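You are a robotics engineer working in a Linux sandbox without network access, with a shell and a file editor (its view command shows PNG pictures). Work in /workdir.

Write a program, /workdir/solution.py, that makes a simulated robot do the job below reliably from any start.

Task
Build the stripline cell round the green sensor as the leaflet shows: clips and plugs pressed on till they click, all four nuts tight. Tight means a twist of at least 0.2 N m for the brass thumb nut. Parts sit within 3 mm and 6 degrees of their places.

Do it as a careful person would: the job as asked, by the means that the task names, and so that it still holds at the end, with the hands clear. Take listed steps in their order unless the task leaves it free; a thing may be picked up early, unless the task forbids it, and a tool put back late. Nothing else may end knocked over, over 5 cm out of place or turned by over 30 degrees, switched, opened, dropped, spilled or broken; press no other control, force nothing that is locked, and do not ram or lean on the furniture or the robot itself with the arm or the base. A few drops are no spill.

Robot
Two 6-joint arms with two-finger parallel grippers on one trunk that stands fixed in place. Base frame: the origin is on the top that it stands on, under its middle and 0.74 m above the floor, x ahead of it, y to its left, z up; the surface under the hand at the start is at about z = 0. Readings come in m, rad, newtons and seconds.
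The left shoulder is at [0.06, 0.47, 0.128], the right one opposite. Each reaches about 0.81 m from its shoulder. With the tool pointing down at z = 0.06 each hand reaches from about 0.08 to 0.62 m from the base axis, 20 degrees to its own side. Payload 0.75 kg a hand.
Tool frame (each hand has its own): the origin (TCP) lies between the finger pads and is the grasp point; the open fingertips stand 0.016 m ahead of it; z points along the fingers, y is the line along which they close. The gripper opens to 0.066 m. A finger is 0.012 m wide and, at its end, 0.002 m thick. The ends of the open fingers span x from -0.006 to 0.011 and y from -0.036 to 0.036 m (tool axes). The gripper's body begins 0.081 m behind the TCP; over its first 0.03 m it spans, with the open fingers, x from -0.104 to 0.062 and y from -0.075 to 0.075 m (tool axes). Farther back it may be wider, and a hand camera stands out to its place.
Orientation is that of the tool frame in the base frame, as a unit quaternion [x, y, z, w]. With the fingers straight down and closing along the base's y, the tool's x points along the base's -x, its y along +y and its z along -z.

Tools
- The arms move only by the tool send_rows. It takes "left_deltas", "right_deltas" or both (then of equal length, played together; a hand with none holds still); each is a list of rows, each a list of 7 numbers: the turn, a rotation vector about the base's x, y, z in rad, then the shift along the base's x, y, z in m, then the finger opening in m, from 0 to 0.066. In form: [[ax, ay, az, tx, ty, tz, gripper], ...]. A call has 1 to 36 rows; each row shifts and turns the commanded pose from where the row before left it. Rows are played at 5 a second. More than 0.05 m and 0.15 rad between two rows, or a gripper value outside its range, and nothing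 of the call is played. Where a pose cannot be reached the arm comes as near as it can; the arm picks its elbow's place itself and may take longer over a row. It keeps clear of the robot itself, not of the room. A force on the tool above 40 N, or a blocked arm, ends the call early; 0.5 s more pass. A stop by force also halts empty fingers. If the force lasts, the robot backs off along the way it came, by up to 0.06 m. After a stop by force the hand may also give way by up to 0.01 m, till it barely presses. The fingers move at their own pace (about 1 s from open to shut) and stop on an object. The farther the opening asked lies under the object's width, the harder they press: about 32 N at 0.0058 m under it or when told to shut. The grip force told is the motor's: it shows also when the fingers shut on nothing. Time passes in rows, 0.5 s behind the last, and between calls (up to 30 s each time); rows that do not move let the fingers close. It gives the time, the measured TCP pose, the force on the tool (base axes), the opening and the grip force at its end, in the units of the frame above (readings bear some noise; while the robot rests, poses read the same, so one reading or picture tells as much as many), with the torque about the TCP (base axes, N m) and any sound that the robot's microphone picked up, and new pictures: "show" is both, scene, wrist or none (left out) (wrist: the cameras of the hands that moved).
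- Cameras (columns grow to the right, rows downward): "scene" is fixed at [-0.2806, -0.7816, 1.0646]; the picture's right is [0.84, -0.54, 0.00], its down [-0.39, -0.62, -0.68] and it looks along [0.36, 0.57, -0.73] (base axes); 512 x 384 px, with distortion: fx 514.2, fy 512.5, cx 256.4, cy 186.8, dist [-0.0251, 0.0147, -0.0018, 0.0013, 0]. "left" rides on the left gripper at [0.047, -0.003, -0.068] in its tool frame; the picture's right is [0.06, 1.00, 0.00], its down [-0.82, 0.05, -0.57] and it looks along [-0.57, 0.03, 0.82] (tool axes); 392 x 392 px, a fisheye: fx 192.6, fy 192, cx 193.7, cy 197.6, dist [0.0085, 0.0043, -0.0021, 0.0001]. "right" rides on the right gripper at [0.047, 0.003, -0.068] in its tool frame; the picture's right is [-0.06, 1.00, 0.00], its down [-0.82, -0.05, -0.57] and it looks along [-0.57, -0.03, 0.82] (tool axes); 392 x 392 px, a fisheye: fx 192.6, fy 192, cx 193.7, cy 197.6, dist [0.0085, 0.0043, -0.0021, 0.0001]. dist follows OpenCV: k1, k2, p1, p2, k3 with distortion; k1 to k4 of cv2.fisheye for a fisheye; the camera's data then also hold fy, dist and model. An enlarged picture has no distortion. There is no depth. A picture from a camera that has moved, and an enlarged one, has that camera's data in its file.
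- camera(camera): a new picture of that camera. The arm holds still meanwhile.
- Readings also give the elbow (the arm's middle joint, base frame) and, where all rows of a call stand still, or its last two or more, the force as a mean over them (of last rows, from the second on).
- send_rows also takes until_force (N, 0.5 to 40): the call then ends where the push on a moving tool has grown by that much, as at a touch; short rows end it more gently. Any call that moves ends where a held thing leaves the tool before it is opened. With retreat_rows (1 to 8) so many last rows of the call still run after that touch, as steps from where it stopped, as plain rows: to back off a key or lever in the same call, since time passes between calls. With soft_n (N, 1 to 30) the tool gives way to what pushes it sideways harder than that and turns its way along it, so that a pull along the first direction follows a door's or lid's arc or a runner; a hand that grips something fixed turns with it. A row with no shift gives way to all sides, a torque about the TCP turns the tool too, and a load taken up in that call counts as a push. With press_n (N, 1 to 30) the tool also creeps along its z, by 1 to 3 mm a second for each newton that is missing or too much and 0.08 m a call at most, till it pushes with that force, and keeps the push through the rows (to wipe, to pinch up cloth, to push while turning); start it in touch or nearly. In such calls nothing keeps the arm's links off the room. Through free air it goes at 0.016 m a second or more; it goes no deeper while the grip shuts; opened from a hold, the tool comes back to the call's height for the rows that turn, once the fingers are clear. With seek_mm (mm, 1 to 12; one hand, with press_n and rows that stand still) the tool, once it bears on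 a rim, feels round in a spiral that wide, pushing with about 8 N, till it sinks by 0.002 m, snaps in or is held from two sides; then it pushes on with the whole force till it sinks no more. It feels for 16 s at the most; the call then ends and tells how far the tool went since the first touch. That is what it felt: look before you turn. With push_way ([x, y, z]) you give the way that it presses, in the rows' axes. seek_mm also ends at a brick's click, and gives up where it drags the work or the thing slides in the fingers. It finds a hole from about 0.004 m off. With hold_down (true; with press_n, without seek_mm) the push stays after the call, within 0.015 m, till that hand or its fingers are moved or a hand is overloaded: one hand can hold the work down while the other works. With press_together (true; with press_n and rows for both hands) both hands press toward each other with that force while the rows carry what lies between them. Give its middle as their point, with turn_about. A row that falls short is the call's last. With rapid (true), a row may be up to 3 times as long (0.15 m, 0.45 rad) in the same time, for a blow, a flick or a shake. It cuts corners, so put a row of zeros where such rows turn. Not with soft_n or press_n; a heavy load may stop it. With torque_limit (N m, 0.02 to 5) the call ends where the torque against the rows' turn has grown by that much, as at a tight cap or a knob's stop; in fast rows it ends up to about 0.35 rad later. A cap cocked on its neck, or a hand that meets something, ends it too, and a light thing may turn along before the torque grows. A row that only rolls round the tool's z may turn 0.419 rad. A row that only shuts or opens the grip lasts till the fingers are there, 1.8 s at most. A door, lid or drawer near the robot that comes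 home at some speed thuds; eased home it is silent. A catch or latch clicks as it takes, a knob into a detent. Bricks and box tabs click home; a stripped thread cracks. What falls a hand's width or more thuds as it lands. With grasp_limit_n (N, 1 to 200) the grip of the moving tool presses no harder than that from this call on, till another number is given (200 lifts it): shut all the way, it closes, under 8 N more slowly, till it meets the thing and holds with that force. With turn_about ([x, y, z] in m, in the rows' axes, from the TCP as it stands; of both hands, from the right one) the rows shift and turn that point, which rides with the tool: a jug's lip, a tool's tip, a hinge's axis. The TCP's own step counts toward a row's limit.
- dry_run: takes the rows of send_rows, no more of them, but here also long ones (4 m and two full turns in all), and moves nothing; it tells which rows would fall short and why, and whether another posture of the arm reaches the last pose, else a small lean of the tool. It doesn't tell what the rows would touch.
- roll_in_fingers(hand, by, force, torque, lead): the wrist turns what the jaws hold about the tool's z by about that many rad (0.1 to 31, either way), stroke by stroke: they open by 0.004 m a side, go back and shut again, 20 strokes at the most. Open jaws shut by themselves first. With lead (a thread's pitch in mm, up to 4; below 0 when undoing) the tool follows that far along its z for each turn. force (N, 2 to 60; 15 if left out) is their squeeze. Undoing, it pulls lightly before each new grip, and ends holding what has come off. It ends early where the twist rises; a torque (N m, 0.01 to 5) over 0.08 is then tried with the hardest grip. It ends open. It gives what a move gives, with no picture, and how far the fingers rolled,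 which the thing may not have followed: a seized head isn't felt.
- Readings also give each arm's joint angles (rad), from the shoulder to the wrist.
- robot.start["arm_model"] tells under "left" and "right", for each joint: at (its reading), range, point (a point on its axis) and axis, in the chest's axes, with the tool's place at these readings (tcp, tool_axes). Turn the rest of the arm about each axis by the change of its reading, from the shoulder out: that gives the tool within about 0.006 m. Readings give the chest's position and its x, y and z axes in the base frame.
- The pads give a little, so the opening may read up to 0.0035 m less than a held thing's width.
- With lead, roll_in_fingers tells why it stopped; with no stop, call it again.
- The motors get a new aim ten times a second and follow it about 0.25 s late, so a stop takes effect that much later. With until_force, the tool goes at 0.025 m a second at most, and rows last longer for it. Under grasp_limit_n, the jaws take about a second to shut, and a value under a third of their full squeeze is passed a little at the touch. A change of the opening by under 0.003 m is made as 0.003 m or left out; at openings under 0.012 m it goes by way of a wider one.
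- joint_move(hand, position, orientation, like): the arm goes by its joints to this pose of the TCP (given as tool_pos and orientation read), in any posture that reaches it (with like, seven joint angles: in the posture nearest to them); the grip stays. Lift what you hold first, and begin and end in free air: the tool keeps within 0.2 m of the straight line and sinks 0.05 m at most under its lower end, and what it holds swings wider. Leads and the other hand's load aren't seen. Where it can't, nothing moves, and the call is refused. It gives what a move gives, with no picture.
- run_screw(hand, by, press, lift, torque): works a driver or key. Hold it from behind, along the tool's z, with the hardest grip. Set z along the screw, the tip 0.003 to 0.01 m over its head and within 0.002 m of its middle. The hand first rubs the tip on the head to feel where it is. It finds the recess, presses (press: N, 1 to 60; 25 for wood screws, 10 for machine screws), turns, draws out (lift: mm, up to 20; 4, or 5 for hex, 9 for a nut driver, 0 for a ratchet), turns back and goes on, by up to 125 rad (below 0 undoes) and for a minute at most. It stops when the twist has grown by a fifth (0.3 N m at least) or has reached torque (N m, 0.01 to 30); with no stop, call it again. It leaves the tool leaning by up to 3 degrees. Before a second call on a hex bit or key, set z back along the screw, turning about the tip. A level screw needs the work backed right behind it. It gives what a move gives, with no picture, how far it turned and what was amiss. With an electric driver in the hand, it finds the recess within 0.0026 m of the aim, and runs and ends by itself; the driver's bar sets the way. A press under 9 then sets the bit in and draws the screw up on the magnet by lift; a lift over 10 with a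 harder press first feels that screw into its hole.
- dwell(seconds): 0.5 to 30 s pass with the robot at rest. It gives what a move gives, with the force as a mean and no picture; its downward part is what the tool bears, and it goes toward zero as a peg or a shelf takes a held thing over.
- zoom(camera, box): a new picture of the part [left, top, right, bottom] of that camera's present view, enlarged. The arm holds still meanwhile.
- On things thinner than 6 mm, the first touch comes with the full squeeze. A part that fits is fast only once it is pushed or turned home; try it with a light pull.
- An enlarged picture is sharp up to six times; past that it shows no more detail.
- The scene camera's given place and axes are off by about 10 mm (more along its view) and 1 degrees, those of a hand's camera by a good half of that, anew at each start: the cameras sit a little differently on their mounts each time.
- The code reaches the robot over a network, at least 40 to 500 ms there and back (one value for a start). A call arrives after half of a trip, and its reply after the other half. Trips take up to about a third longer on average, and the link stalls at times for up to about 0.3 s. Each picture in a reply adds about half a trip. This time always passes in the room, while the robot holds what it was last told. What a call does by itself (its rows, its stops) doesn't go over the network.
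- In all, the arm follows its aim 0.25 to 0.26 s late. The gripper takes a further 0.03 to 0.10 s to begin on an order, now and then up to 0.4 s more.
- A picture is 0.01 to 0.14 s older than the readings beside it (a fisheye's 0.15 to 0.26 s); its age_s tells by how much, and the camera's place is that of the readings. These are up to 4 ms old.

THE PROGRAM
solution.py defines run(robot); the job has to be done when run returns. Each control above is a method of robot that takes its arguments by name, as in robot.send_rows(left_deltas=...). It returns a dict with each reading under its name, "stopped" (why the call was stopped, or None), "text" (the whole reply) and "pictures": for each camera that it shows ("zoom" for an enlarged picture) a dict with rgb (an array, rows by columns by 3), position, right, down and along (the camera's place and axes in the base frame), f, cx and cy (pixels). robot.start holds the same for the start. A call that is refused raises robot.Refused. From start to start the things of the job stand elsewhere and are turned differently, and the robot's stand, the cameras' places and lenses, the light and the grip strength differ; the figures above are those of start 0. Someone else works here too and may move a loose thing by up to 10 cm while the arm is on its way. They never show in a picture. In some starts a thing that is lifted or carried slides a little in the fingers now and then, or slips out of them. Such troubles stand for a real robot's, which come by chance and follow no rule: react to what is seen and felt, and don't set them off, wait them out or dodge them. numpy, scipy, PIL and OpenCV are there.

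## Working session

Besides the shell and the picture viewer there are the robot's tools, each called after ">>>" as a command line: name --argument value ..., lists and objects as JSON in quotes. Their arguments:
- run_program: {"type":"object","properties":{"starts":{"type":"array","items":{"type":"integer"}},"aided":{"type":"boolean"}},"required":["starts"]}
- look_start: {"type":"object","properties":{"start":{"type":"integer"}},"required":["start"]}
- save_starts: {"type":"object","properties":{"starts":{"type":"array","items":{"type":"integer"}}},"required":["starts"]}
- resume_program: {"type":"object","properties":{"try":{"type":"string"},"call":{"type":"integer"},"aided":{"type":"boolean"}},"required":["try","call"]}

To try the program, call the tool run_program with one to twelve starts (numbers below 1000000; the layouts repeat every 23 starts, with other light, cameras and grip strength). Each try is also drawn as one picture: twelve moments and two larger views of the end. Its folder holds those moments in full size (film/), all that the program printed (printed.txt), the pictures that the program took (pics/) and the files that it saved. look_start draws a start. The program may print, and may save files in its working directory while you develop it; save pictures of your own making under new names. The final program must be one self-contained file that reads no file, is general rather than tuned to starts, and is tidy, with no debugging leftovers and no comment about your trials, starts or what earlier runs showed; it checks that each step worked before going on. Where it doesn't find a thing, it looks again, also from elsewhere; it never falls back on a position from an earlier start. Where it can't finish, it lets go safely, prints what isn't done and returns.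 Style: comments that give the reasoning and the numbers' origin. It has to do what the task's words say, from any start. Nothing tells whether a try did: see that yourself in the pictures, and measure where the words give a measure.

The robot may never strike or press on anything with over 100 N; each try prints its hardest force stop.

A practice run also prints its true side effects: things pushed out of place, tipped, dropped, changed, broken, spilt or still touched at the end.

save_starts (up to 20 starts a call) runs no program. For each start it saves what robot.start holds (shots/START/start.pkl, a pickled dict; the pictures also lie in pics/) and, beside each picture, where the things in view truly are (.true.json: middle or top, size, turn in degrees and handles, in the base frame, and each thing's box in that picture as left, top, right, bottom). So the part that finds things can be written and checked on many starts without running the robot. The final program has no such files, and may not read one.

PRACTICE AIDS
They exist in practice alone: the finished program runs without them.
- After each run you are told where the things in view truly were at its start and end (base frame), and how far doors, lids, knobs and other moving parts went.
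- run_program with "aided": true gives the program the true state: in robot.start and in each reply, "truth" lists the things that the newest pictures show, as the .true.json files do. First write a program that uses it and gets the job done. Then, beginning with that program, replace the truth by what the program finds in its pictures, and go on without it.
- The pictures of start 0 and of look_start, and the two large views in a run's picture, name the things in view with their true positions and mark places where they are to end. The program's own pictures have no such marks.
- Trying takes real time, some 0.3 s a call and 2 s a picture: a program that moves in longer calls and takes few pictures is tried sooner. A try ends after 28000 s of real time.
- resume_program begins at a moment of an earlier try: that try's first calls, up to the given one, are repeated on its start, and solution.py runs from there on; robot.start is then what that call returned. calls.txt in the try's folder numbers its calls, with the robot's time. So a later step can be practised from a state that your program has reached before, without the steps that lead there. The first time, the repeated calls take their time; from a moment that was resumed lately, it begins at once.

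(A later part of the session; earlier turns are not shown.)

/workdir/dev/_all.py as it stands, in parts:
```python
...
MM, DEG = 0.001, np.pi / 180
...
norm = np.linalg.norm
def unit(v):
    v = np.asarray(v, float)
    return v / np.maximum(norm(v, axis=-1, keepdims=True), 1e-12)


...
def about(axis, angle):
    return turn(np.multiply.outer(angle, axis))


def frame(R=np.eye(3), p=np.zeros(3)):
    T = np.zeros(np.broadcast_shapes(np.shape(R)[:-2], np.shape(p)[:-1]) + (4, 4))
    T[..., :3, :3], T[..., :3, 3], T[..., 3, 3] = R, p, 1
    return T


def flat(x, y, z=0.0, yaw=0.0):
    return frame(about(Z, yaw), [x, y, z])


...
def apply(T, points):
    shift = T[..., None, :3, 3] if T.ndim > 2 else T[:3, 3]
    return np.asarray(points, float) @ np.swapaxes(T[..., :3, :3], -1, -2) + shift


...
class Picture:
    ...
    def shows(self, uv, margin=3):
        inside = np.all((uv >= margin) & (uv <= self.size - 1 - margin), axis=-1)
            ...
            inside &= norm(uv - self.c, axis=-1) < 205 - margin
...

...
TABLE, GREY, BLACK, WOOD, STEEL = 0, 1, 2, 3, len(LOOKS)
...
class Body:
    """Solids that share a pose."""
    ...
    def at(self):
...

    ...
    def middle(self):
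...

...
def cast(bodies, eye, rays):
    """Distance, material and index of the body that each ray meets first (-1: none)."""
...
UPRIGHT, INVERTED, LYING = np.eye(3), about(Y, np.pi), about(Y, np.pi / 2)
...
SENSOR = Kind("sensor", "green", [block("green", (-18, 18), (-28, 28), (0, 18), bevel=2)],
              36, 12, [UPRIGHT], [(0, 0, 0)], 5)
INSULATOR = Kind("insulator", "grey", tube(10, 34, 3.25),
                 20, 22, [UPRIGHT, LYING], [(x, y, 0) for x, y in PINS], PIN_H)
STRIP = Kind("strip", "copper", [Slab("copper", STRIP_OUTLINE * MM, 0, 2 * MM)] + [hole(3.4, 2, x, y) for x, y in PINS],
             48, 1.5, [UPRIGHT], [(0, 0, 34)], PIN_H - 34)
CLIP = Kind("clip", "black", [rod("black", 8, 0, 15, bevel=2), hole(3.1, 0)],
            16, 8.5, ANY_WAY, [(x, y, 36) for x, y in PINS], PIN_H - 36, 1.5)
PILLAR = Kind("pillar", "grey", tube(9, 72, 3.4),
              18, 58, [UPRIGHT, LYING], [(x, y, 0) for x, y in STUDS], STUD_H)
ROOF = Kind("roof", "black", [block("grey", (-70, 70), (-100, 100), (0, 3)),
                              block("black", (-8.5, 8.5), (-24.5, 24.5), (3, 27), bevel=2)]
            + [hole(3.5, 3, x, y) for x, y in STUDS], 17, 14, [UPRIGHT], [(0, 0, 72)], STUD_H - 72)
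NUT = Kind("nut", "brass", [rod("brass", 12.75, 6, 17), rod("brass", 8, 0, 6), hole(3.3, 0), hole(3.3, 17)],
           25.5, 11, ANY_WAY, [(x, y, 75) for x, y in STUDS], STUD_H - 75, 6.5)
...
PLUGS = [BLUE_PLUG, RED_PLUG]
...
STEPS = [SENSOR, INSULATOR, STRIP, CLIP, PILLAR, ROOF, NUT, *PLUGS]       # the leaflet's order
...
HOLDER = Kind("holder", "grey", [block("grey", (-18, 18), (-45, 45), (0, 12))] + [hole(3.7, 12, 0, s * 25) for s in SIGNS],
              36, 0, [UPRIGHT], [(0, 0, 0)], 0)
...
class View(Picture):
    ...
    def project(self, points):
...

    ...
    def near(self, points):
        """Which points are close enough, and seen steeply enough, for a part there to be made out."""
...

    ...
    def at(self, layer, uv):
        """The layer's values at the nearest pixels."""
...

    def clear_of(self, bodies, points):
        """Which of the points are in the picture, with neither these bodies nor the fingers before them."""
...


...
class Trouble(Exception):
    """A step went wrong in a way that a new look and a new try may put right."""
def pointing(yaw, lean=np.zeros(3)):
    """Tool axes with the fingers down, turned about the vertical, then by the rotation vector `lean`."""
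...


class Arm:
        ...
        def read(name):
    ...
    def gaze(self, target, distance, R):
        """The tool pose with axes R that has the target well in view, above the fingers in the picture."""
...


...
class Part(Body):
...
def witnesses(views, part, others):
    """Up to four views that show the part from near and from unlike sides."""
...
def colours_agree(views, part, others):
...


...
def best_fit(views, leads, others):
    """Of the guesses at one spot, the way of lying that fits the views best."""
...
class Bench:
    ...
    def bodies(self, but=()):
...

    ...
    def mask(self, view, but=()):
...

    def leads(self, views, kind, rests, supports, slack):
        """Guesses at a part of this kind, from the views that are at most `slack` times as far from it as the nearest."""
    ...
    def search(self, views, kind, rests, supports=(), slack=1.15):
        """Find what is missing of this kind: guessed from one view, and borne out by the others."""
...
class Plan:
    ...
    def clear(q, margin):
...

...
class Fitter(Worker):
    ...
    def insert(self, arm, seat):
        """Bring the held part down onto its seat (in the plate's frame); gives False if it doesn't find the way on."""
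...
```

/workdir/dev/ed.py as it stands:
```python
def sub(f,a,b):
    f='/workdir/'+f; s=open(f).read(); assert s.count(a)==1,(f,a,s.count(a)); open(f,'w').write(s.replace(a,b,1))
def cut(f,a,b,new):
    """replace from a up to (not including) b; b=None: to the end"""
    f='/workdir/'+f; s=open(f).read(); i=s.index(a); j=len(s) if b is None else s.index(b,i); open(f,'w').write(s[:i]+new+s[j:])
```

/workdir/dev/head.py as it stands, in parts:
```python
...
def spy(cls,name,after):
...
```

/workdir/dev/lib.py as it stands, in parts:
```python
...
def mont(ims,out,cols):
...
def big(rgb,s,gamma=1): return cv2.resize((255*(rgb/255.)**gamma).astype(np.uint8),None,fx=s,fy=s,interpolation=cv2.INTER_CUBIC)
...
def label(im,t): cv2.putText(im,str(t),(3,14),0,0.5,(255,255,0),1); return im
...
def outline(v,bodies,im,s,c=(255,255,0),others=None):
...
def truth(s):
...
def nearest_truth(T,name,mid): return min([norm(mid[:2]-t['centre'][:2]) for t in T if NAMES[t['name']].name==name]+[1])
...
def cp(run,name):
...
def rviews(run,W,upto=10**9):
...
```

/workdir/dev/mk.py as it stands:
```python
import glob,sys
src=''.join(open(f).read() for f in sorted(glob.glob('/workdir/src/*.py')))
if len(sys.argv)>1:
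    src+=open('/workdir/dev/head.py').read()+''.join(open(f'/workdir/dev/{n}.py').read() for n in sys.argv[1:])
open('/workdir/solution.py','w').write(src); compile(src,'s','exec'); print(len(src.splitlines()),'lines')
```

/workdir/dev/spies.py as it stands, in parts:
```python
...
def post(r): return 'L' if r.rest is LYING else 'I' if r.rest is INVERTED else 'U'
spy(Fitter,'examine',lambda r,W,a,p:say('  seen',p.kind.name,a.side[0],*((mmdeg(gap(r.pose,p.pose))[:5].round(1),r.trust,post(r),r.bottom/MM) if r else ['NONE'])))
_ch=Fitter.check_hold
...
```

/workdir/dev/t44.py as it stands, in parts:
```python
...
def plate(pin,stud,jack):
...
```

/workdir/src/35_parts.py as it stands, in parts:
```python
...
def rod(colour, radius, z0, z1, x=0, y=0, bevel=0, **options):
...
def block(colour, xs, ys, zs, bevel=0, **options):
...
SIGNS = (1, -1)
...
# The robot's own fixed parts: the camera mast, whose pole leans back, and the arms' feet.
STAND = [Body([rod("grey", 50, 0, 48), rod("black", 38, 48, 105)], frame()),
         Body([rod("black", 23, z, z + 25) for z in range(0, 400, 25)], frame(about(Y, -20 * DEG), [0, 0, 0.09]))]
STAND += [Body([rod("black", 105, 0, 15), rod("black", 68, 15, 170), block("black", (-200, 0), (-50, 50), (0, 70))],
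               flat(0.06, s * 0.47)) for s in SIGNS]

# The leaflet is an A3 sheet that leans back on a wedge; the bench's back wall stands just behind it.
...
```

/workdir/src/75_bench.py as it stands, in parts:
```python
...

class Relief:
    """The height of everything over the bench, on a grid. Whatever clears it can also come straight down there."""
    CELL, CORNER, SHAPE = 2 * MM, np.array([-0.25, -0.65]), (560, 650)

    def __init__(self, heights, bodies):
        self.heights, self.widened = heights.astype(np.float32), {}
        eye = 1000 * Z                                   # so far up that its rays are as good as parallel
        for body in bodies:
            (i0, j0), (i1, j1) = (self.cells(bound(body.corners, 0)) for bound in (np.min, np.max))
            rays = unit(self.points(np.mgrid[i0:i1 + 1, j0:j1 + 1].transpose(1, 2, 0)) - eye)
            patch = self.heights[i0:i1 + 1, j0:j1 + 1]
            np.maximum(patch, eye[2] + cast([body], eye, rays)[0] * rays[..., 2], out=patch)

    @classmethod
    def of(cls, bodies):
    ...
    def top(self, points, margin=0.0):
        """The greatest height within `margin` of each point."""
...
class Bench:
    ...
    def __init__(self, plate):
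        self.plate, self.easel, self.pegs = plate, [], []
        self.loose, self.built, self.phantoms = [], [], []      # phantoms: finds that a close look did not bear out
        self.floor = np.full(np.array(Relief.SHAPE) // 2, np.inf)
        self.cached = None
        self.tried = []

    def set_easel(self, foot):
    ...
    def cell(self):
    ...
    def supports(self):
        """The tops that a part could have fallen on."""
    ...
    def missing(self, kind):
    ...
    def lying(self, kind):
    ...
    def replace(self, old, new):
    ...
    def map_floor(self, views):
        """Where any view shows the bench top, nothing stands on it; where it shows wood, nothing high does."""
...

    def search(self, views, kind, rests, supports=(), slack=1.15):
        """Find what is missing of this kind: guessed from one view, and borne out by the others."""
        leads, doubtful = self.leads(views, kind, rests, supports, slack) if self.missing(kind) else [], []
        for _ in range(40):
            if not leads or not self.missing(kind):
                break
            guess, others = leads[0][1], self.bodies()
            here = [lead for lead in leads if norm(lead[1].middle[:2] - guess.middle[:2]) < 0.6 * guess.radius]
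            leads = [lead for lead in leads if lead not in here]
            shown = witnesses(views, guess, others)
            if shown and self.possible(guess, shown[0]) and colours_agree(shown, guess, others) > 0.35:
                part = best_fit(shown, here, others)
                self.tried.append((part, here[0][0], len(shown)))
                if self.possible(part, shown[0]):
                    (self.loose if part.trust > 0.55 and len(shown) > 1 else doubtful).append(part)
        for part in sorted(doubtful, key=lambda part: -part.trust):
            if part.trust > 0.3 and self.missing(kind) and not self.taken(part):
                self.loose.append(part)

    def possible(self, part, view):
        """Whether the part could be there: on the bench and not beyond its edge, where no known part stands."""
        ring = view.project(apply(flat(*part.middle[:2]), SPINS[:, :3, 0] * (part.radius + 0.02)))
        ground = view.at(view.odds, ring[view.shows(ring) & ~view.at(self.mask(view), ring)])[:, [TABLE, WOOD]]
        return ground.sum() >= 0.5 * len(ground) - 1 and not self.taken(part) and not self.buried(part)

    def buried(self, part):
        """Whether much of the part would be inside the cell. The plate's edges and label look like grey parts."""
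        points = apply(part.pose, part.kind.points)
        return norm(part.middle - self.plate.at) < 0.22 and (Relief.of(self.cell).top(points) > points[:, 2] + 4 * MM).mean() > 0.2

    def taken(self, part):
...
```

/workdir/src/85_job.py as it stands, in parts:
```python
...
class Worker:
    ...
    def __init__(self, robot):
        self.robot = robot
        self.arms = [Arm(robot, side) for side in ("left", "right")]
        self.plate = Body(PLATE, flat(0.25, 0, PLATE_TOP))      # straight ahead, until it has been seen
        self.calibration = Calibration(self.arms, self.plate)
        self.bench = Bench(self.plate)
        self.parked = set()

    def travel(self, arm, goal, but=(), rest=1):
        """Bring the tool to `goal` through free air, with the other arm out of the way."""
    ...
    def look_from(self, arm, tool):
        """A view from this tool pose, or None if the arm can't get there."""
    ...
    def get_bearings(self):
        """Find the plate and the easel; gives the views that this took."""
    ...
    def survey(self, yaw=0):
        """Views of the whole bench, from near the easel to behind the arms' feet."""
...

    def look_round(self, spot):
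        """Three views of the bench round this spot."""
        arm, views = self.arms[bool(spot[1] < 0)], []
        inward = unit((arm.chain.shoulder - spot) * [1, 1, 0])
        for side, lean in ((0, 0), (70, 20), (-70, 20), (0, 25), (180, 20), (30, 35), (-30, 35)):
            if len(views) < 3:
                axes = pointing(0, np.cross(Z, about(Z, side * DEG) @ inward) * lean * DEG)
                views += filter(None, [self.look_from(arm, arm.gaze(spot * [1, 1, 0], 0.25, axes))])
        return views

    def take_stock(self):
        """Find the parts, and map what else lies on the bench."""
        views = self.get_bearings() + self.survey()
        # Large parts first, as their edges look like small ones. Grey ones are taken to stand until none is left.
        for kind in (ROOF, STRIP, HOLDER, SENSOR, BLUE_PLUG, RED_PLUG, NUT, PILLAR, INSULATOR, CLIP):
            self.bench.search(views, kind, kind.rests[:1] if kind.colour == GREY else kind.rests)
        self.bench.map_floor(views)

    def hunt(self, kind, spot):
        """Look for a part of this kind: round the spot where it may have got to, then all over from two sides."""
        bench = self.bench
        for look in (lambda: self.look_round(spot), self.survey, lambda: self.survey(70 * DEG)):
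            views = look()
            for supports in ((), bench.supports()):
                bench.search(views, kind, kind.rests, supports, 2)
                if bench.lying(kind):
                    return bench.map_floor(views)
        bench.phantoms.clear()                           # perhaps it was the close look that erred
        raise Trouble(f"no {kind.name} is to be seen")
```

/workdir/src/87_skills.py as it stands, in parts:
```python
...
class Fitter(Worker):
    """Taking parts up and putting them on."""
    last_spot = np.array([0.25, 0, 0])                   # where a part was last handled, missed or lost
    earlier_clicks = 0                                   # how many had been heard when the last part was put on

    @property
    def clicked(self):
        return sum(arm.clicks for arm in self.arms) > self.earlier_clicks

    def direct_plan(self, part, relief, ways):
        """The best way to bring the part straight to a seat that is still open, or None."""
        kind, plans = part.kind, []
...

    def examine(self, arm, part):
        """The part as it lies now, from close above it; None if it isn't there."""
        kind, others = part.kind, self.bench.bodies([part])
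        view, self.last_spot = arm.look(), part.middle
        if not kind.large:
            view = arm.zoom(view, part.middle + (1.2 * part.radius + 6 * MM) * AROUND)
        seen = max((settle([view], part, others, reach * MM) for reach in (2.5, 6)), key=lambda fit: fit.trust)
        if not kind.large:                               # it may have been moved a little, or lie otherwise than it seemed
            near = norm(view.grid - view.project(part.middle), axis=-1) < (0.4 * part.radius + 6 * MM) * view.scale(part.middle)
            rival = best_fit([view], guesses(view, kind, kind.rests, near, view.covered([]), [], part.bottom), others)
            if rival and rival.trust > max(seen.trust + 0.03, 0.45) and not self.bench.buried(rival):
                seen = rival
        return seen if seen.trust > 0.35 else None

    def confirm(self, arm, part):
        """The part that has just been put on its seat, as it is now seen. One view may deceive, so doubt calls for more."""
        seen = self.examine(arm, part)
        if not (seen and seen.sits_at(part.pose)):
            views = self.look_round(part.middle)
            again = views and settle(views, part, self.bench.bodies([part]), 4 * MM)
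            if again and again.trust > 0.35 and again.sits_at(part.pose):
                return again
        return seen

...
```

>>> run_program --starts '[9,10]'

```text
start 9: the program crashed; ended at 133 s after 52 calls; force stops 0; side effects: none; picture: runs/047_start9/film.png
truly, at the start (base frame, m): pillar middle [0.385, 0.258, 0.044], turned 179.0 degrees; pillar middle [0.384, 0.206, 0.044], turned 179.0 degrees; pillar middle [0.333, 0.259, 0.044], turned 179.0 degrees; pillar middle [0.332, 0.207, 0.044], turned 179.0 degrees; white insulator middle [0.222, 0.315, 0.017], turned -34.0 degrees; white insulator middle [0.229, 0.376, 0.017], turned 50.0 degrees; green sensor middle [0.3, -0.365, 0.009], turned -27.0 degrees; copper strip middle [0.482, 0.114, 0.013], turned -95.0 degrees; cell roof middle [0.501, -0.121, 0.026], turned 92.0 degrees; brass thumb nut middle [0.534, -0.32, 0.009], turned 29.0 degrees; brass thumb nut middle [0.206, -0.39, 0.009], turned 170.0 degrees; brass thumb nut middle [0.063, -0.276, 0.009], turned -157.0 degrees; brass thumb nut middle [0.096, -0.047, 0.009], turned 36.0 degrees; contact clip middle [0.181, 0.051, 0.008], turned 49.0 degrees; contact clip middle [0.142, 0.137, 0.008], turned -62.0 degrees; blue attenuator middle [0.121, -0.11, 0.009], turned 2.0 degrees
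truly, at the end (base frame, m): pillar middle [0.385, 0.258, 0.044], turned 179.0 degrees; pillar middle [0.384, 0.206, 0.044], turned 179.0 degrees; pillar middle [0.333, 0.259, 0.044], turned 179.0 degrees; pillar middle [0.332, 0.207, 0.044], turned 179.0 degrees; white insulator middle [0.222, 0.315, 0.017], turned -34.0 degrees; white insulator middle [0.229, 0.376, 0.017], turned 50.0 degrees; green sensor middle [0.282, -0.249, 0.017], turned 76.0 degrees; copper strip middle [0.482, 0.114, 0.013], turned -95.0 degrees; cell roof middle [0.501, -0.121, 0.026], turned 92.0 degrees; brass thumb nut middle [0.534, -0.32, 0.009], turned 29.0 degrees; brass thumb nut middle [0.206, -0.39, 0.009], turned 170.0 degrees; brass thumb nut middle [0.063, -0.276, 0.009], turned -157.0 degrees; brass thumb nut middle [0.096, -0.047, 0.009], turned 36.0 degrees; contact clip middle [0.181, 0.051, 0.008], turned 49.0 degrees; contact clip middle [0.142, 0.137, 0.008], turned -62.0 degrees; blue attenuator middle [0.121, -0.11, 0.009], turned 2.0 degrees
^^^^^^^
  File "solution.py", line 1968, in take_aim
    self.travel(arm, pose)
    ~~~~~~~~~~~^^^^^^^^^^^
  File "solution.py", line 1676, in travel
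    self.go(arm, goal, but, rest)
    ~~~~~~~^^^^^^^^^^^^^^^^^^^^^^
  File "solution.py", line 1684, in go
    arm.follow(path, rest)
    ~~~~~~~~~~^^^^^^^^^^^^
  File "solution.py", line 2473, in follow
    raise Trouble('dropped')
<run_path>.Trouble: dropped

During handling of the above exception, another exception occurred:

Traceback (most recent call last):
  File "solution.py", line 2457, in run
    try: _run(Rec(robot))
         ~~~~^^^^^^^^^^^^
  File "solution.py", line 2339, in run
    builder.build()
    ~~~~~~~~~~~~~^^
  File "solution.py", line 2289, in build
    self.persist(self.fill, kind, count + 1, tries=8)
    ~~~~~~~~~~~~^^^^^^^^^^^^^^^^^^^^^^^^^^^^^^^^^^^^^
  File "solution.py", line 2201, in persist
    return step(*arguments)
  File "solution.py", line 2478, in fill
    def fill(W,k,n): FITS[0]=n; return _fill(W,k,n)
                                       ~~~~~^^^^^^^
  File "solution.py", line 2297, in fill
    self.fit(kind)
    ~~~~~~~~^^^^^^
  File "solution.py", line 2453, in fit
    W.bench.tried=[]; checkpoint(W,f'{k.name.split()[0]}{len(k.seats)-len(W.bench.open_seats(k))}'); return _fit(W,k)
                                                                                                            ~~~~^^^^^
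  File "solution.py", line 2273, in fit
    self.move(kind)
    ~~~~~~~~~^^^^^^
  File "solution.py", line 2256, in move
    if not self.insert(plan.arm, seat):          # a new grip may do better
           ~~~~~~~~~~~^^^^^^^^^^^^^^^^
  File "solution.py", line 2423, in ins
    try: return _ins(W,a,goal)
                ~~~~^^^^^^^^^^
  File "solution.py", line 2005, in insert
    self.take_aim(arm, above(kind.entry + 0.03), seat[:3, 3] + Z * kind.entry)
    ~~~~~~~~~~~~~^^^^^^^^^^^^^^^^^^^^^^^^^^^^^^^^^^^^^^^^^^^^^^^^^^^^^^^^^^^^^
  File "solution.py", line 2417, in ta
    finally: say('  plate',mmdeg(gap(W.plate.pose,p))[[0,1,5]].round(1),np.array(W.trusts),'trim',mmdeg(gap(a.pose,a.bent.pose(a.q))).round(1),r)
                                                                                 ^^^^^^^^
AttributeError: 'Builder' object has no attribute 'trusts'

start 10: the program ran to its end; ended at 342 s after 144 calls; force stops 0; side effects: none; picture: runs/047_start10/film.png
truly, at the start (base frame, m): pillar middle [0.372, 0.245, 0.044], turned 180.0 degrees; pillar middle [0.371, 0.193, 0.044], turned 180.0 degrees; pillar middle [0.32, 0.246, 0.044], turned 180.0 degrees; pillar middle [0.319, 0.194, 0.044], turned 180.0 degrees; white insulator middle [0.322, 0.301, 0.017], turned -173.0 degrees; white insulator middle [0.125, 0.279, 0.017], turned 83.0 degrees; green sensor middle [0.451, -0.209, 0.009], turned -75.0 degrees; copper strip middle [0.459, 0.159, 0.013], turned -88.0 degrees; cell roof middle [0.486, -0.042, 0.026], turned 82.0 degrees; brass thumb nut middle [0.468, -0.357, 0.009], turned 0.0 degrees; brass thumb nut middle [0.128, -0.17, 0.017], turned -175.0 degrees; brass thumb nut middle [0.277, -0.296, 0.009], turned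 74.0 degrees; brass thumb nut middle [0.129, -0.284, 0.009], turned 68.0 degrees; contact clip middle [0.394, 0.355, 0.008], turned 129.0 degrees; contact clip middle [0.145, 0.191, 0.008], turned -142.0 degrees; blue attenuator middle [0.518, -0.189, 0.009], turned 171.0 degrees
truly, at the end (base frame, m): pillar middle [0.372, 0.245, 0.044], turned 180.0 degrees; pillar middle [0.371, 0.193, 0.044], turned 180.0 degrees; pillar middle [0.32, 0.246, 0.044], turned 180.0 degrees; pillar middle [0.319, 0.194, 0.044], turned 180.0 degrees; white insulator middle [0.44, 0.328, 0.017], turned 174.0 degrees; white insulator middle [0.125, 0.279, 0.017], turned 83.0 degrees; green sensor middle [0.285, -0.021, 0.021], turned -90.0 degrees; copper strip middle [0.459, 0.159, 0.013], turned -88.0 degrees; cell roof middle [0.486, -0.042, 0.026], turned 82.0 degrees; brass thumb nut middle [0.468, -0.357, 0.009], turned 0.0 degrees; brass thumb nut middle [0.128, -0.17, 0.017], turned -175.0 degrees; brass thumb nut middle [0.277, -0.296, 0.009], turned 74.0 degrees; brass thumb nut middle [0.129, -0.284, 0.009], turned 68.0 degrees; contact clip middle [0.394, 0.355, 0.008], turned 129.0 degrees; contact clip middle [0.145, 0.191, 0.008], turned -142.0 degrees; blue attenuator middle [0.518, -0.189, 0.009], turned 171.0 degrees
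[43] missing [('insulator', 1)] weak []
[43] CP sensor0 84 114
[46]   seen sensor r [ 0.4 -1.2 -2.  -2.4  0.1] 0.77 U -0.83
[46] take sensor r direct 0.34 2 0 [0.448, -0.215, 0.009]
[53]   held [1.2 0.  2.  0.4] [0.67, 0.68, 0.68] w 35.0
[54]   plate [ 0.1 -0.3 -0.1] [0.78 0.78 0.78] trim [-0.4  0.8  0.2  0.2  0.1 -0. ] 0.66
[57]     at [0.7 1.  6. ] [ 2.6  4.9 10.3]
[58]     bear 7 [ 1.8 -0.5  0. ] [2.5 0.6 6. ] [-4.6  2.3 10.6]
[59]     bear 7 [-4.2  0.6 -2.1] [-1.6  1.2  3.9] [10.5 10.7  5.7]
[60]     bear 7 [ 1.1  0.9 -2.7] [-0.7  2.   1.2] [ -8.7 -13.8   7.4]
[61]     bear 7 [ 0.6 -1.7 -0.1] [-0.2  0.5  1.1] [ 4.6 18.9  5.9]
[62]     bear 7 [ 0.1  0.  -0.1] [-0.1  0.5  1. ] [-5.   2.8  9.9]
[67]   seen sensor r [ 0.5 -1.7 -0.4 -1.2  0.8] 0.76 U 10.8
[67] CP insulator0 150 156
[71]   seen insulator l [ 0.7  0.6  1.4  0.2 -0.3] 0.68 U 2.2
[71] take insulator l direct 0.41 10 10 [0.327, 0.298, 0.019]
[78] DROP insulator [0.328, 0.299, 0.104]
[79]     heard: thud
[80]   plate [0. 0. 0.] [0.78 0.78 0.78] trim [0. 0. 0. 0. 0. 0.] None
Trouble: dropped
[80] TROUBLE above
[82] CP insulator0 175 171
[88] hunt insulator [([0.328, 0.023, 0.025], 'L', 0.46), ([0.258, 0.136, 0.021], 'L', 0.44)]
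[91]   seen insulator l NONE
Trouble: the insulator is no longer where it was
[91] TROUBLE above
[93] CP insulator0 206 201
[96]   seen insulator l NONE
Trouble: the insulator is no longer where it was
[96] TROUBLE above
[98] CP insulator0 214 208
[104] hunt insulator [([0.251, -0.162, 0.021], 'L', 0.56), ([0.313, -0.163, 0.017], 'L', 0.5)]
[108]   seen insulator r NONE
Trouble: the insulator is no longer where it was
[108] TROUBLE above
[110] CP insulator0 253 246
[113]   seen insulator r NONE
Trouble: the insulator is no longer where it was
[113] TROUBLE above
[115] CP insulator0 261 253
[121] hunt insulator [([0.52, -0.141, 0.022], 'L', 0.54), ([0.413, -0.123, 0.019], 'L', 0.51)]
[124]   seen insulator r NONE
Trouble: the insulator is no longer where it was
[124] TROUBLE above
[126] CP insulator0 290 284
[129]   seen insulator r NONE
Trouble: the insulator is no longer where it was
[129] TROUBLE above
[131] CP insulator0 296 289
[137] hunt insulator [([0.345, 0.093, 0.016], 'L', 0.54), ([0.447, 0.048, 0.015], 'L', 0.53)]
[141]   seen insulator l NONE
Trouble: the insulator is no longer where it was
[141] TROUBLE above
Not done: insulator, strip, clip, pillar, roof, nut, blue plug, red plug
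```

```bash
cd /workdir && python dev/shw.py 047_start10 83 130 5 270 && sed -i 's/np.array(W.trusts),.trim/np.array(getattr(W,"trusts",[0,0,0])),'"'"'trim/' dev/spies.py && grep -n "getattr" dev/spies.py | cut -c1-150
```

```text
21
12:    finally: say('  plate',mmdeg(gap(W.plate.pose,p))[[0,1,5]].round(1),np.array(getattr(W,"trusts",[0,0,0])),'trim',mmdeg(gap(a.pose,a.bent.pose(a
```

View /workdir/tmp/m.png

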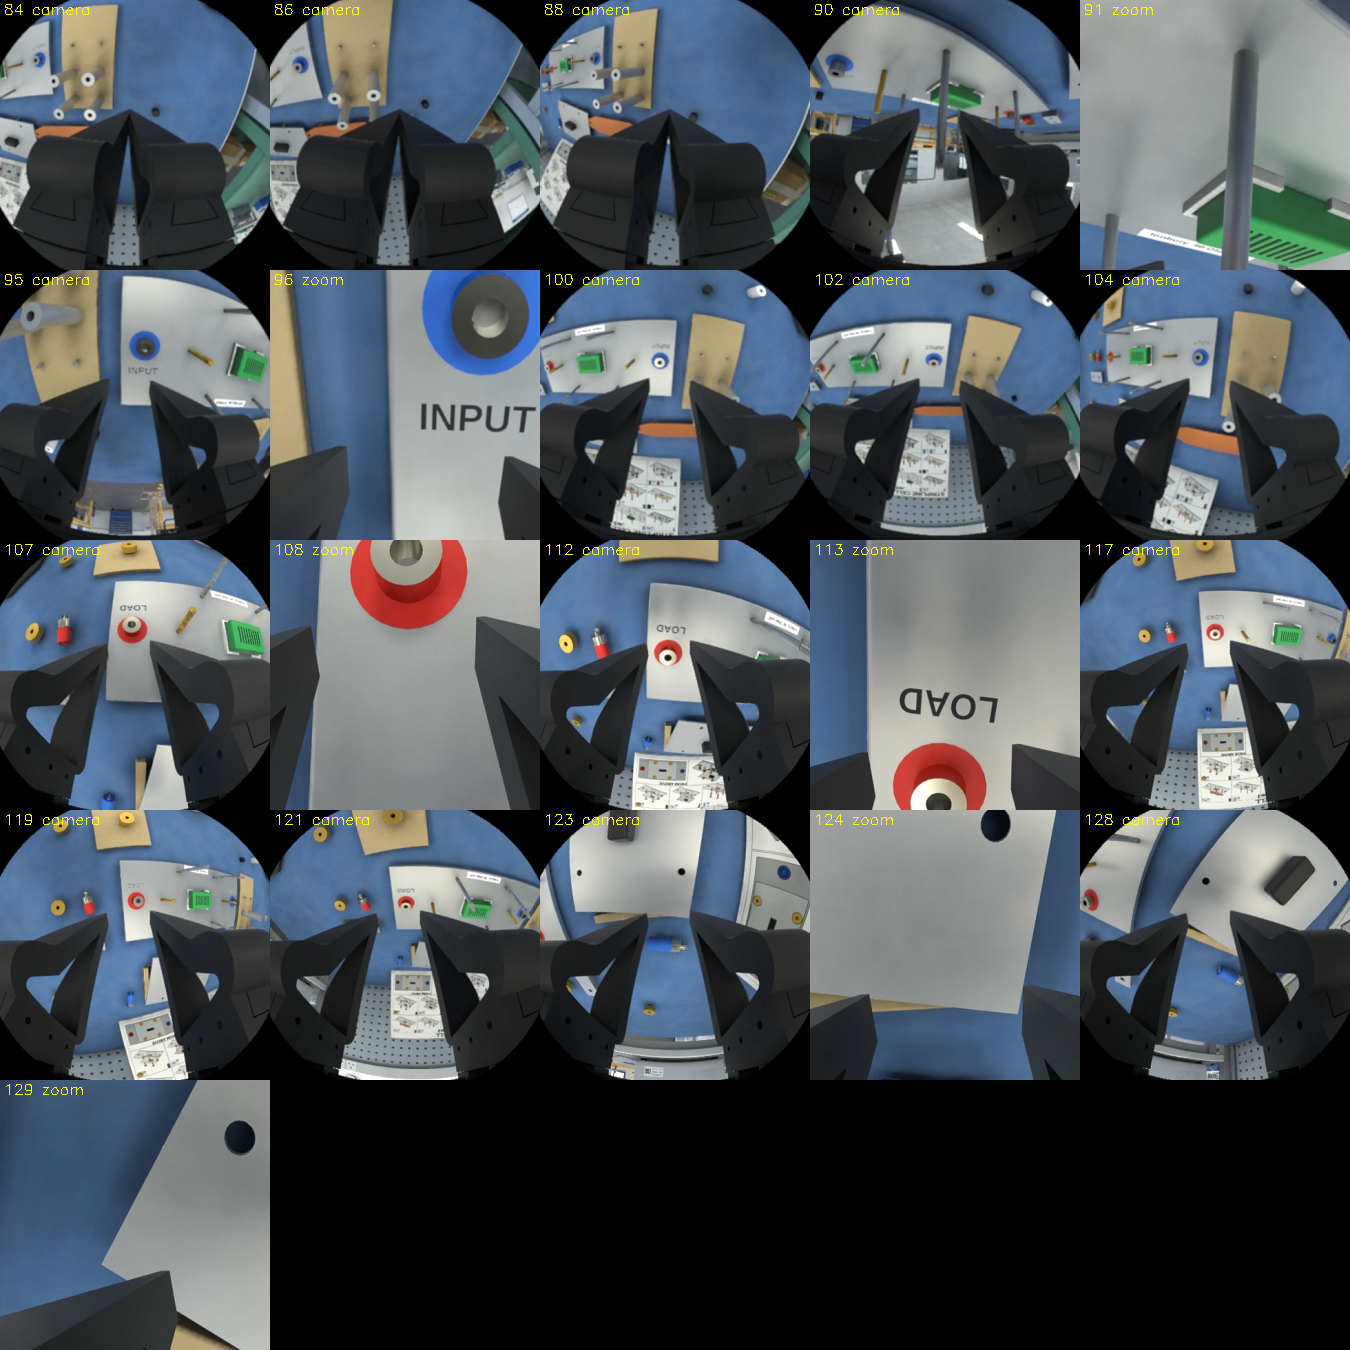

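```bash
cd /workdir && cat > dev/t51.py <<'EOF'
import sys,time; sys.path.insert(0,'dev')
from lib import *
run='047_start10'; W=cp(run,'sensor0'); V=rviews(run,W,43); B=W.bench
p=Part(INSULATOR,flat(0.125,0.279)); ims=[]
for v in V:
    uv=v.project(p.middle)
    if v.shows(uv[None])[0] and v.near(p.middle):
        print(v.i,v.side,uv.round(),round(norm(v.eye-p.middle),2),v.clear_of(B.bodies(),p.corners).mean(),v.at(B.mask(v),uv))
        u,w=np.clip(uv,40,352).astype(int); im=big(v.rgb,3); outline(v,[p],im,3); ims.append(label(im[3*(w-40):3*(w+40),3*(u-40):3*(u+40)].copy(),v.i))
mont(ims,'tmp/m.png',5)
B.tried=[]; L=B.leads(V,INSULATOR,[UPRIGHT],(),1.15); print([(round(s,2),q.middle.round(3).tolist()) for s,q in L[:6]])
B.search(V,INSULATOR,[UPRIGHT]); print([(q.middle.round(3).tolist(),round(q.trust,2),n) for q,s,n in B.tried])
print([(q.kind.name,q.middle.round(2).tolist()) for q in B.loose if norm(q.middle-p.middle)<0.1])
EOF
python dev/t51.py
```

```text
18 left [338. 221.] 0.39 0.0 True
24 left [301. 133.] 0.34 0.08333333333333333 True
26 left [244. 147.] 0.28 0.125 True
[(np.float32(0.87), [0.322, 0.199, 0.021]), (np.float32(0.8), [0.327, 0.194, 0.021]), (np.float32(0.64), [0.32, 0.22, 0.021]), (np.float32(0.55), [0.321, 0.191, 0.021]), (np.float32(0.52), [0.321, 0.189, 0.021]), (np.float32(0.46), [0.368, 0.218, 0.021])]
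[([0.322, 0.191, 0.031], np.float64(0.19), 4), ([0.325, 0.177, 0.021], np.float64(0.09), 4), ([-0.082, -0.387, 0.021], np.float64(0.17), 1), ([-0.077, -0.194, 0.024], np.float64(0.11), 2), ([-0.077, -0.049, 0.021], np.float64(0.1), 2), ([-0.075, -0.031, 0.022], np.float64(0.1), 2), ([-0.072, 0.071, 0.024], np.float64(0.11), 2), ([0.485, -0.149, 0.021], np.float64(0.12), 4)]
[('pillar', [0.13, 0.27, 0.04]), ('clip', [0.15, 0.19, 0.01])]
```

View /workdir/tmp/m.png

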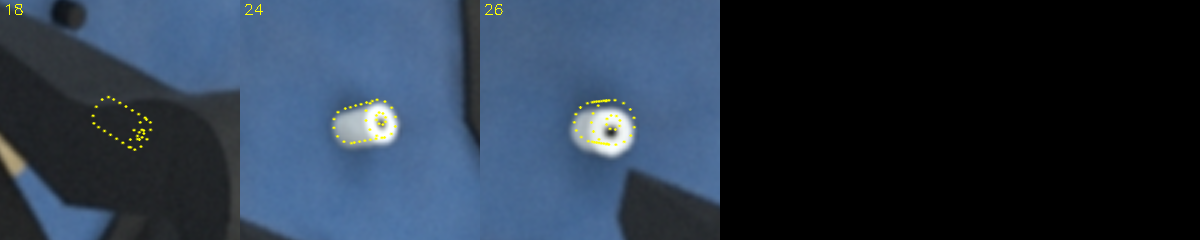

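```bash
cd /workdir && cat > tmp/e.py <<'EOF'
import sys; sys.path.insert(0,'dev')
from ed import *
f='src/75_bench.py'
s=open(f).read()
a=s.index("    def search(self"); b=s.index("    def possible(self")
s=s[:a]+'''    def finds(self, views, kind, rests, supports=(), slack=1.15, sure=False):
        """Parts of this kind, guessed from one view and borne out by the others; unless `sure`, then the doubtful ones."""
        leads, doubtful = self.leads(views, kind, rests, supports, slack), []
        for _ in range(40):
            if not leads:
                break
            guess, others = leads[0][1], self.bodies()
            here = [lead for lead in leads if norm(lead[1].middle[:2] - guess.middle[:2]) < 0.6 * guess.radius]
            leads = [lead for lead in leads if lead not in here]
            shown = witnesses(views, guess, others)
            if shown and self.possible(guess, shown[0]) and colours_agree(shown, guess, others) > 0.35:
                part = best_fit(shown, here, others)
                if part.trust > 0.55 and len(shown) > 1 and self.possible(part, shown[0]):
                    yield part
                elif part.trust > 0.3 and not sure and self.possible(part, shown[0]):
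                    doubtful.append(part)
        yield from itertools.filterfalse(self.taken, sorted(doubtful, key=lambda part: -part.trust))

    def list_parts(self, views):
        """Find all the loose parts anew."""
        # Large parts go first, as their edges look like small ones, and insulators before pillars, as from
        # above they may pass for those. Grey tubes are taken to stand until none is left that does.
        self.loose = []
        for sure in (True, False):
            for kind in (ROOF, STRIP, HOLDER, SENSOR, *PLUGS, NUT, INSULATOR, PILLAR, CLIP):
                finds = self.finds(views, kind, kind.rests[:1] if kind.colour == GREY else kind.rests, sure=sure)
                for part in itertools.islice(finds, self.missing(kind)):
                    self.loose.append(part)
        self.map_floor(views)

'''+s[b:]
s=s.replace("        self.tried = []\n","")
open(f,'w').write(s)
f='src/87_skills.py'
s=open(f).read()
a=s.index("    def examine(self"); b=s.index("    def confirm(self")
ex=s[a:b]; s=s[:a]+s[b:]
s=s.replace("    last_spot = np.array([0.25, 0, 0])                   # where a part was last handled, missed or lost\n","")
open(f,'w').write(s)
f='src/85_job.py'
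s=open(f).read()
a=s.index("    def look_round(self")
s=s[:a]+'''    def views_of(self, spot, distance):
        """Views of this spot, one after another, with the fingers hiding another side of it in each."""
        arm = self.arms[bool(spot[1] < 0)]
        inward = unit((arm.chain.shoulder - spot) * [1, 1, 0])
        for side, lean, yaw in ((0, 0, 0), (70, 20, 110), (-70, 20, -110), (0, 25, 60), (180, 20, -60), (30, 35, 0), (-30, 35, 0)):
            axes = pointing(yaw * DEG, np.cross(Z, about(Z, side * DEG) @ inward) * lean * DEG)
            view = self.look_from(arm, arm.gaze(spot, distance, axes))
            if view:
                yield arm, view

    def look_round(self, spot):
        return [view for _, view in itertools.islice(self.views_of(spot * [1, 1, 0], 0.25), 3)]

'''+ex.replace("def examine(self, arm, part):","def examine(self, arm, part, view=None):").replace("view, self.last_spot = arm.look(), part.middle","view, self.last_spot = view or arm.look(), part.middle")+'''    def take_stock(self):
        """Find the parts, and map what else lies on the bench."""
        self.bench.list_parts(self.get_bearings() + self.survey())

    def search(self, views, kind, supports):
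        """Go to what these views show of this kind, till a close look bears it out; gives whether one did."""
        for part in itertools.islice(self.bench.finds(views, kind, kind.rests, supports, 2), 6):
            for arm, view in itertools.islice(self.views_of(part.middle, 0.3 if kind.large else 0.19), 1):
                seen = self.examine(arm, part, view)
                if seen:
                    self.bench.loose.append(seen)
                    self.bench.map_floor(views)
                    return True
            self.bench.phantoms.append(part)
        return False

    def hunt(self, kind, spot):
        """Look for a part of this kind: round the spot where it may have got to, then all over from two sides."""
        bench, views, grey = self.bench, [], kind.colour == GREY
        for look in (lambda: self.look_round(spot), self.survey, lambda: self.survey(70 * DEG)):
            views += look()
            if self.search(views, kind, ()) or not grey and self.search(views, kind, bench.supports()):
                return
        # Grey on the grey plate is hard to make out and easy to imagine, so it is looked for last.
        if grey and self.search(views, kind, bench.supports()):
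            return
        bench.phantoms.clear()                           # perhaps a close look erred, or it was taken for something else
        bench.list_parts(views)
        if not bench.lying(kind):
            raise Trouble(f"no {kind.name} is to be seen")
'''
s=s.replace("        self.parked = set()\n","        self.parked = set()\n        self.last_spot = self.plate.at                   # where a part was last handled, missed or lost\n")
open(f,'w').write(s)
s=open('dev/spies.py').read()
s=s.replace("W.bench.tried=[]; ","").replace("spy(Fitter,'examine',lambda r,W,a,p:","spy(Worker,'examine',lambda r,W,a,p,v=None:")
open('dev/spies.py','w').write(s)
EOF
python tmp/e.py && cat > dev/t52.py <<'EOF'
# survey check on logged runs
import sys,time; sys.path.insert(0,'dev')
from lib import *
for run in sys.argv[1:]:
    n=int([l for l in open(f'runs/{run}/printed.txt') if 'CP ' in l][0].split(']')[0][1:])
    W=cp(run,'sensor0'); V=rviews(run,W,n); B=W.bench; T=truth(int(run.split('start')[1])%23); t=time.time()
    B.floor[:]=np.inf; B.list_parts(V)
    bad=[(p.kind.name,p.middle[:2].round(2).tolist(),round(p.trust,2)) for p in B.loose if p.kind is not HOLDER and nearest_truth(T,p.kind.name,p.middle)>0.012]
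    print(run,round(time.time()-t),'missing',[k.name for k in STEPS if B.missing(k)],'off',bad,'weak',[(p.kind.name,round(float(p.trust),2)) for p in B.loose if p.trust<0.55])
EOF
(python dev/t52.py 047_start10 047_start9 045_start8 045_start7 2>&1 | tail) & (python dev/t52.py 044_start4 043_start6 043_start13 042_start0 042_start5 2>&1 | tail); wait
```

```text
047_start10 108 missing [] off [('red plug', [0.27, -0.25], np.float64(0.87)), ('clip', [0.16, 0.51], np.float64(0.58))] weak [('pillar', 0.53), ('pillar', 0.51), ('pillar', 0.51), ('pillar', 0.42)]
047_start9 127 missing [] off [('red plug', [0.41, 0.08], np.float64(0.9))] weak [('pillar', 0.55)]
045_start8 103 missing [] off [('red plug', [0.29, -0.43], np.float64(0.75))] weak [('pillar', 0.53), ('pillar', 0.51), ('pillar', 0.45), ('pillar', 0.43)]
045_start7 101 missing [] off [('red plug', [0.45, -0.3], np.float64(0.78))] weak []
044_start4 97 missing [] off [('red plug', [0.16, -0.15], np.float64(0.85))] weak [('nut', 0.54), ('nut', 0.52)]
043_start6 116 missing ['strip'] off [('red plug', [0.1, -0.21], np.float64(0.84))] weak [('pillar', 0.49)]
043_start13 115 missing [] off [('red plug', [0.57, -0.29], np.float64(0.78))] weak [('pillar', 0.51), ('pillar', 0.49), ('pillar', 0.43)]
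042_start0 102 missing [] off [('red plug', [0.05, -0.29], np.float64(0.78))] weak [('pillar', 0.53), ('pillar', 0.53), ('pillar', 0.51), ('pillar', 0.47)]
042_start5 64 missing [] off [('red plug', [0.27, -0.4], np.float64(0.73))] weak [('pillar', 0.51), ('pillar', 0.51), ('pillar', 0.45), ('pillar', 0.39)]
```

```bash
cd /workdir && cat > tmp/e.py <<'EOF'
import sys; sys.path.insert(0,'dev')
from ed import *
f='src/75_bench.py'
s=open(f).read()
a=s.index("        # Large parts go first"); b=s.index("        self.map_floor(views)\n\n    def possible")
s=s[:a]+'''        # Large parts go first, as their edges look like small ones. From above, an insulator may pass for a
        # pillar, so those that are sure are listed before. Grey tubes are taken to stand until none is left that does.
        self.loose = []
        for kind in (ROOF, STRIP, HOLDER, SENSOR, *PLUGS, NUT, INSULATOR, PILLAR, INSULATOR, CLIP):
            rests = kind.rests[:1] if kind.colour == GREY else kind.rests
            finds = self.finds(views, kind, rests, sure=kind is INSULATOR and not self.lying(PILLAR))
            for part in itertools.islice(finds, self.missing(kind)):
                self.loose.append(part)
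'''+s[b:]
open(f,'w').write(s)
EOF
python tmp/e.py; cat > dev/t51.py <<'EOF'
import sys,time; sys.path.insert(0,'dev')
from lib import *
run='047_start10'; W=cp(run,'sensor0'); V=rviews(run,W,43); B=W.bench
print([(p.middle.round(2),round(p.trust,2)) for p in B.lying(CLIP)])
B.loose=[p for p in B.loose if p.kind is not CLIP]; ims=[]
for p in B.finds(V,CLIP,CLIP.rests):
  print(p.middle.round(3),p.trust,p.rest is UPRIGHT)
  for v in witnesses(V,p,B.bodies()):
        uv=v.project(p.middle); u,w=np.clip(uv,40,352).astype(int); im=big(v.rgb,3,0.6); outline(v,[p],im,3); ims.append(label(im[3*(w-40):3*(w+40),3*(u-40):3*(u+40)].copy(),f'{v.i} {p.trust:.2f}'))
mont(ims[:15],'tmp/m.png',5)
EOF
python dev/t51.py
```

```text
[(array([0.15, 0.19, 0.01]), np.float64(0.66)), (array([0.4 , 0.35, 0.01]), np.float64(0.65))]
[0.148 0.19  0.008] 0.66054505776114 True
[0.399 0.351 0.009] 0.6457064298407011 True
[0.148 0.19  0.008] 0.6624834759686534 True
[0.148 0.19  0.008] 0.6310426771479001 False
[0.162 0.509 0.005] 0.5767158170780489 False
[0.162 0.508 0.005] 0.555059343872981 False
[ 0.017 -0.372  0.008] 0.5486397938730331 False
[0.16  0.434 0.002] 0.5070090868464778 False
[0.16  0.511 0.005] 0.45366307886507173 False
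[ 0.022 -0.366  0.012] 0.4415578140804632 False
[ 0.425 -0.002  0.006] 0.3721617543144287 False
[0.163 0.502 0.008] 0.35433970880633736 False
[0.161 0.43  0.004] 0.313809510298492 False
[0.446 0.063 0.004] 0.3106491118840142 False
[-0.062 -0.412  0.014] 0.30626378931447823 False
[ 0.425 -0.002  0.007] 0.30083792582199065 False
```

View /workdir/tmp/m.png

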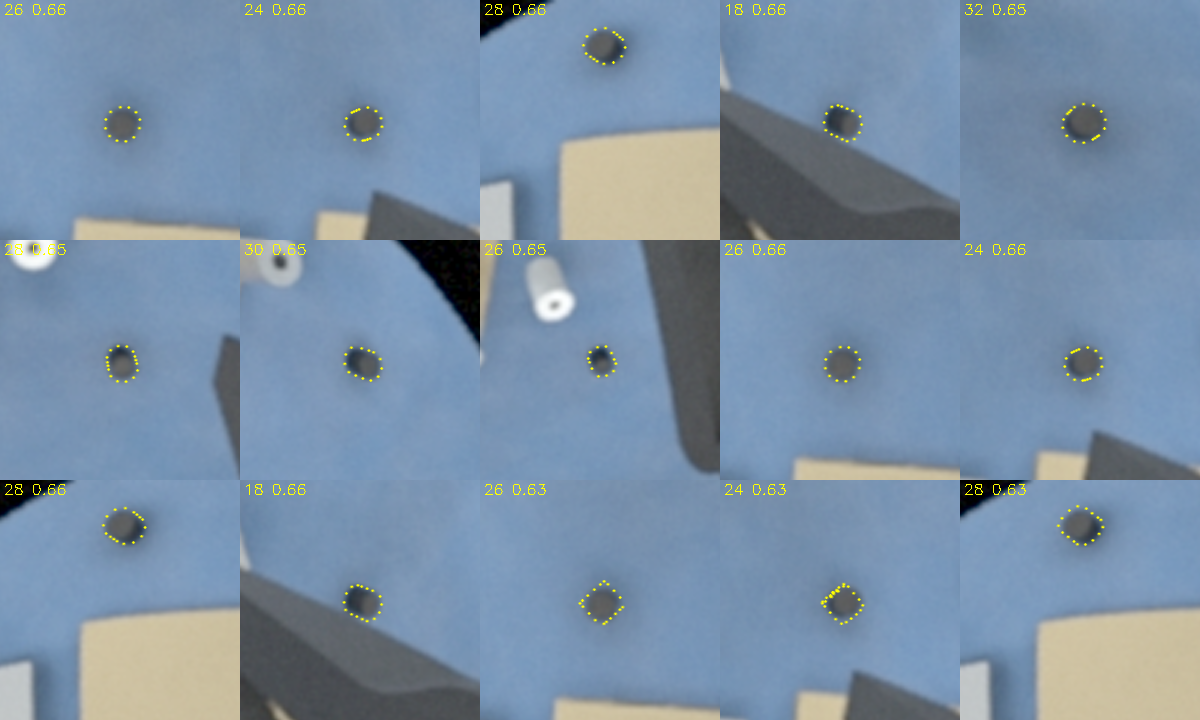

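```bash
cd /workdir && cat > tmp/e.py <<'EOF'
import sys; sys.path.insert(0,'dev')
from ed import *
f='src/75_bench.py'
sub(f,'''class Relief:
''','''def height_at(points, bodies):
    """How high the bodies reach at each point's place on the bench (-inf: there is none)."""
    eye = 1000 * Z                                       # so far up that its rays are as good as parallel
    rays = unit(points - eye)
    return eye[2] + cast(bodies, eye, rays)[0] * rays[..., 2]


class Relief:
''')
sub(f,'''        eye = 1000 * Z                                   # so far up that its rays are as good as parallel
        for body in bodies:''','''        for body in bodies:''')
sub(f,'''            rays = unit(self.points(np.mgrid[i0:i1 + 1, j0:j1 + 1].transpose(1, 2, 0)) - eye)
            patch = self.heights[i0:i1 + 1, j0:j1 + 1]
            np.maximum(patch, eye[2] + cast([body], eye, rays)[0] * rays[..., 2], out=patch)
''','''            points = self.points(np.mgrid[i0:i1 + 1, j0:j1 + 1].transpose(1, 2, 0))
            patch = self.heights[i0:i1 + 1, j0:j1 + 1]
            np.maximum(patch, height_at(points, [body]), out=patch)
''')
sub(f,'''        """Whether much of the part would be inside the cell. The plate's edges and label look like grey parts."""
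        points = apply(part.pose, part.kind.points)
        return norm(part.middle - self.plate.at) < 0.22 and (Relief.of(self.cell).top(points) > points[:, 2] + 4 * MM).mean() > 0.2
''','''        """Whether much of the part would be inside the cell or an arm's foot, whose edges and bolts look like parts."""
        points = apply(part.pose, part.kind.points)
        return (height_at(points, self.cell + FEET) > points[:, 2] + 4 * MM).mean() > 0.2
''')
sub('src/35_parts.py','''STAND = [Body([rod("grey", 50, 0, 48), rod("black", 38, 48, 105)], frame()),
         Body([rod("black", 23, z, z + 25) for z in range(0, 400, 25)], frame(about(Y, -20 * DEG), [0, 0, 0.09]))]
STAND += [Body([rod("black", 105, 0, 15), rod("black", 68, 15, 170), block("black", (-200, 0), (-50, 50), (0, 70))],
               flat(0.06, s * 0.47)) for s in SIGNS]
''','''FEET = [Body([rod("black", 105, 0, 15), rod("black", 68, 15, 170), block("black", (-200, 0), (-50, 50), (0, 70))],
             flat(0.06, s * 0.47)) for s in SIGNS]
STAND = [Body([rod("grey", 50, 0, 48), rod("black", 38, 48, 105)], frame()),
         Body([rod("black", 23, z, z + 25) for z in range(0, 400, 25)], frame(about(Y, -20 * DEG), [0, 0, 0.09])), *FEET]
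''')
EOF
python tmp/e.py; python dev/t51.py | tail -9; python dev/t52.py 047_start10; python dev/mk.py spies noscrew butter
```

```text
[0.148 0.19  0.008] 0.6624834759686534 True
[0.148 0.19  0.008] 0.6310426771479001 False
[ 0.022 -0.366  0.012] 0.4415578140804632 False
[ 0.425 -0.002  0.006] 0.3721617543144287 False
[0.442 0.114 0.003] 0.33278602589226103 False
[0.161 0.43  0.004] 0.313809510298492 False
[0.446 0.063 0.004] 0.3106491118840142 False
[-0.062 -0.412  0.014] 0.30626378931447823 False
[ 0.425 -0.002  0.007] 0.30083792582199065 False
047_start10 53 missing [] off [('red plug', [0.27, -0.25], np.float64(0.87))] weak [('pillar', 0.53), ('pillar', 0.51), ('pillar', 0.51), ('pillar', 0.42)]
2509 lines
```

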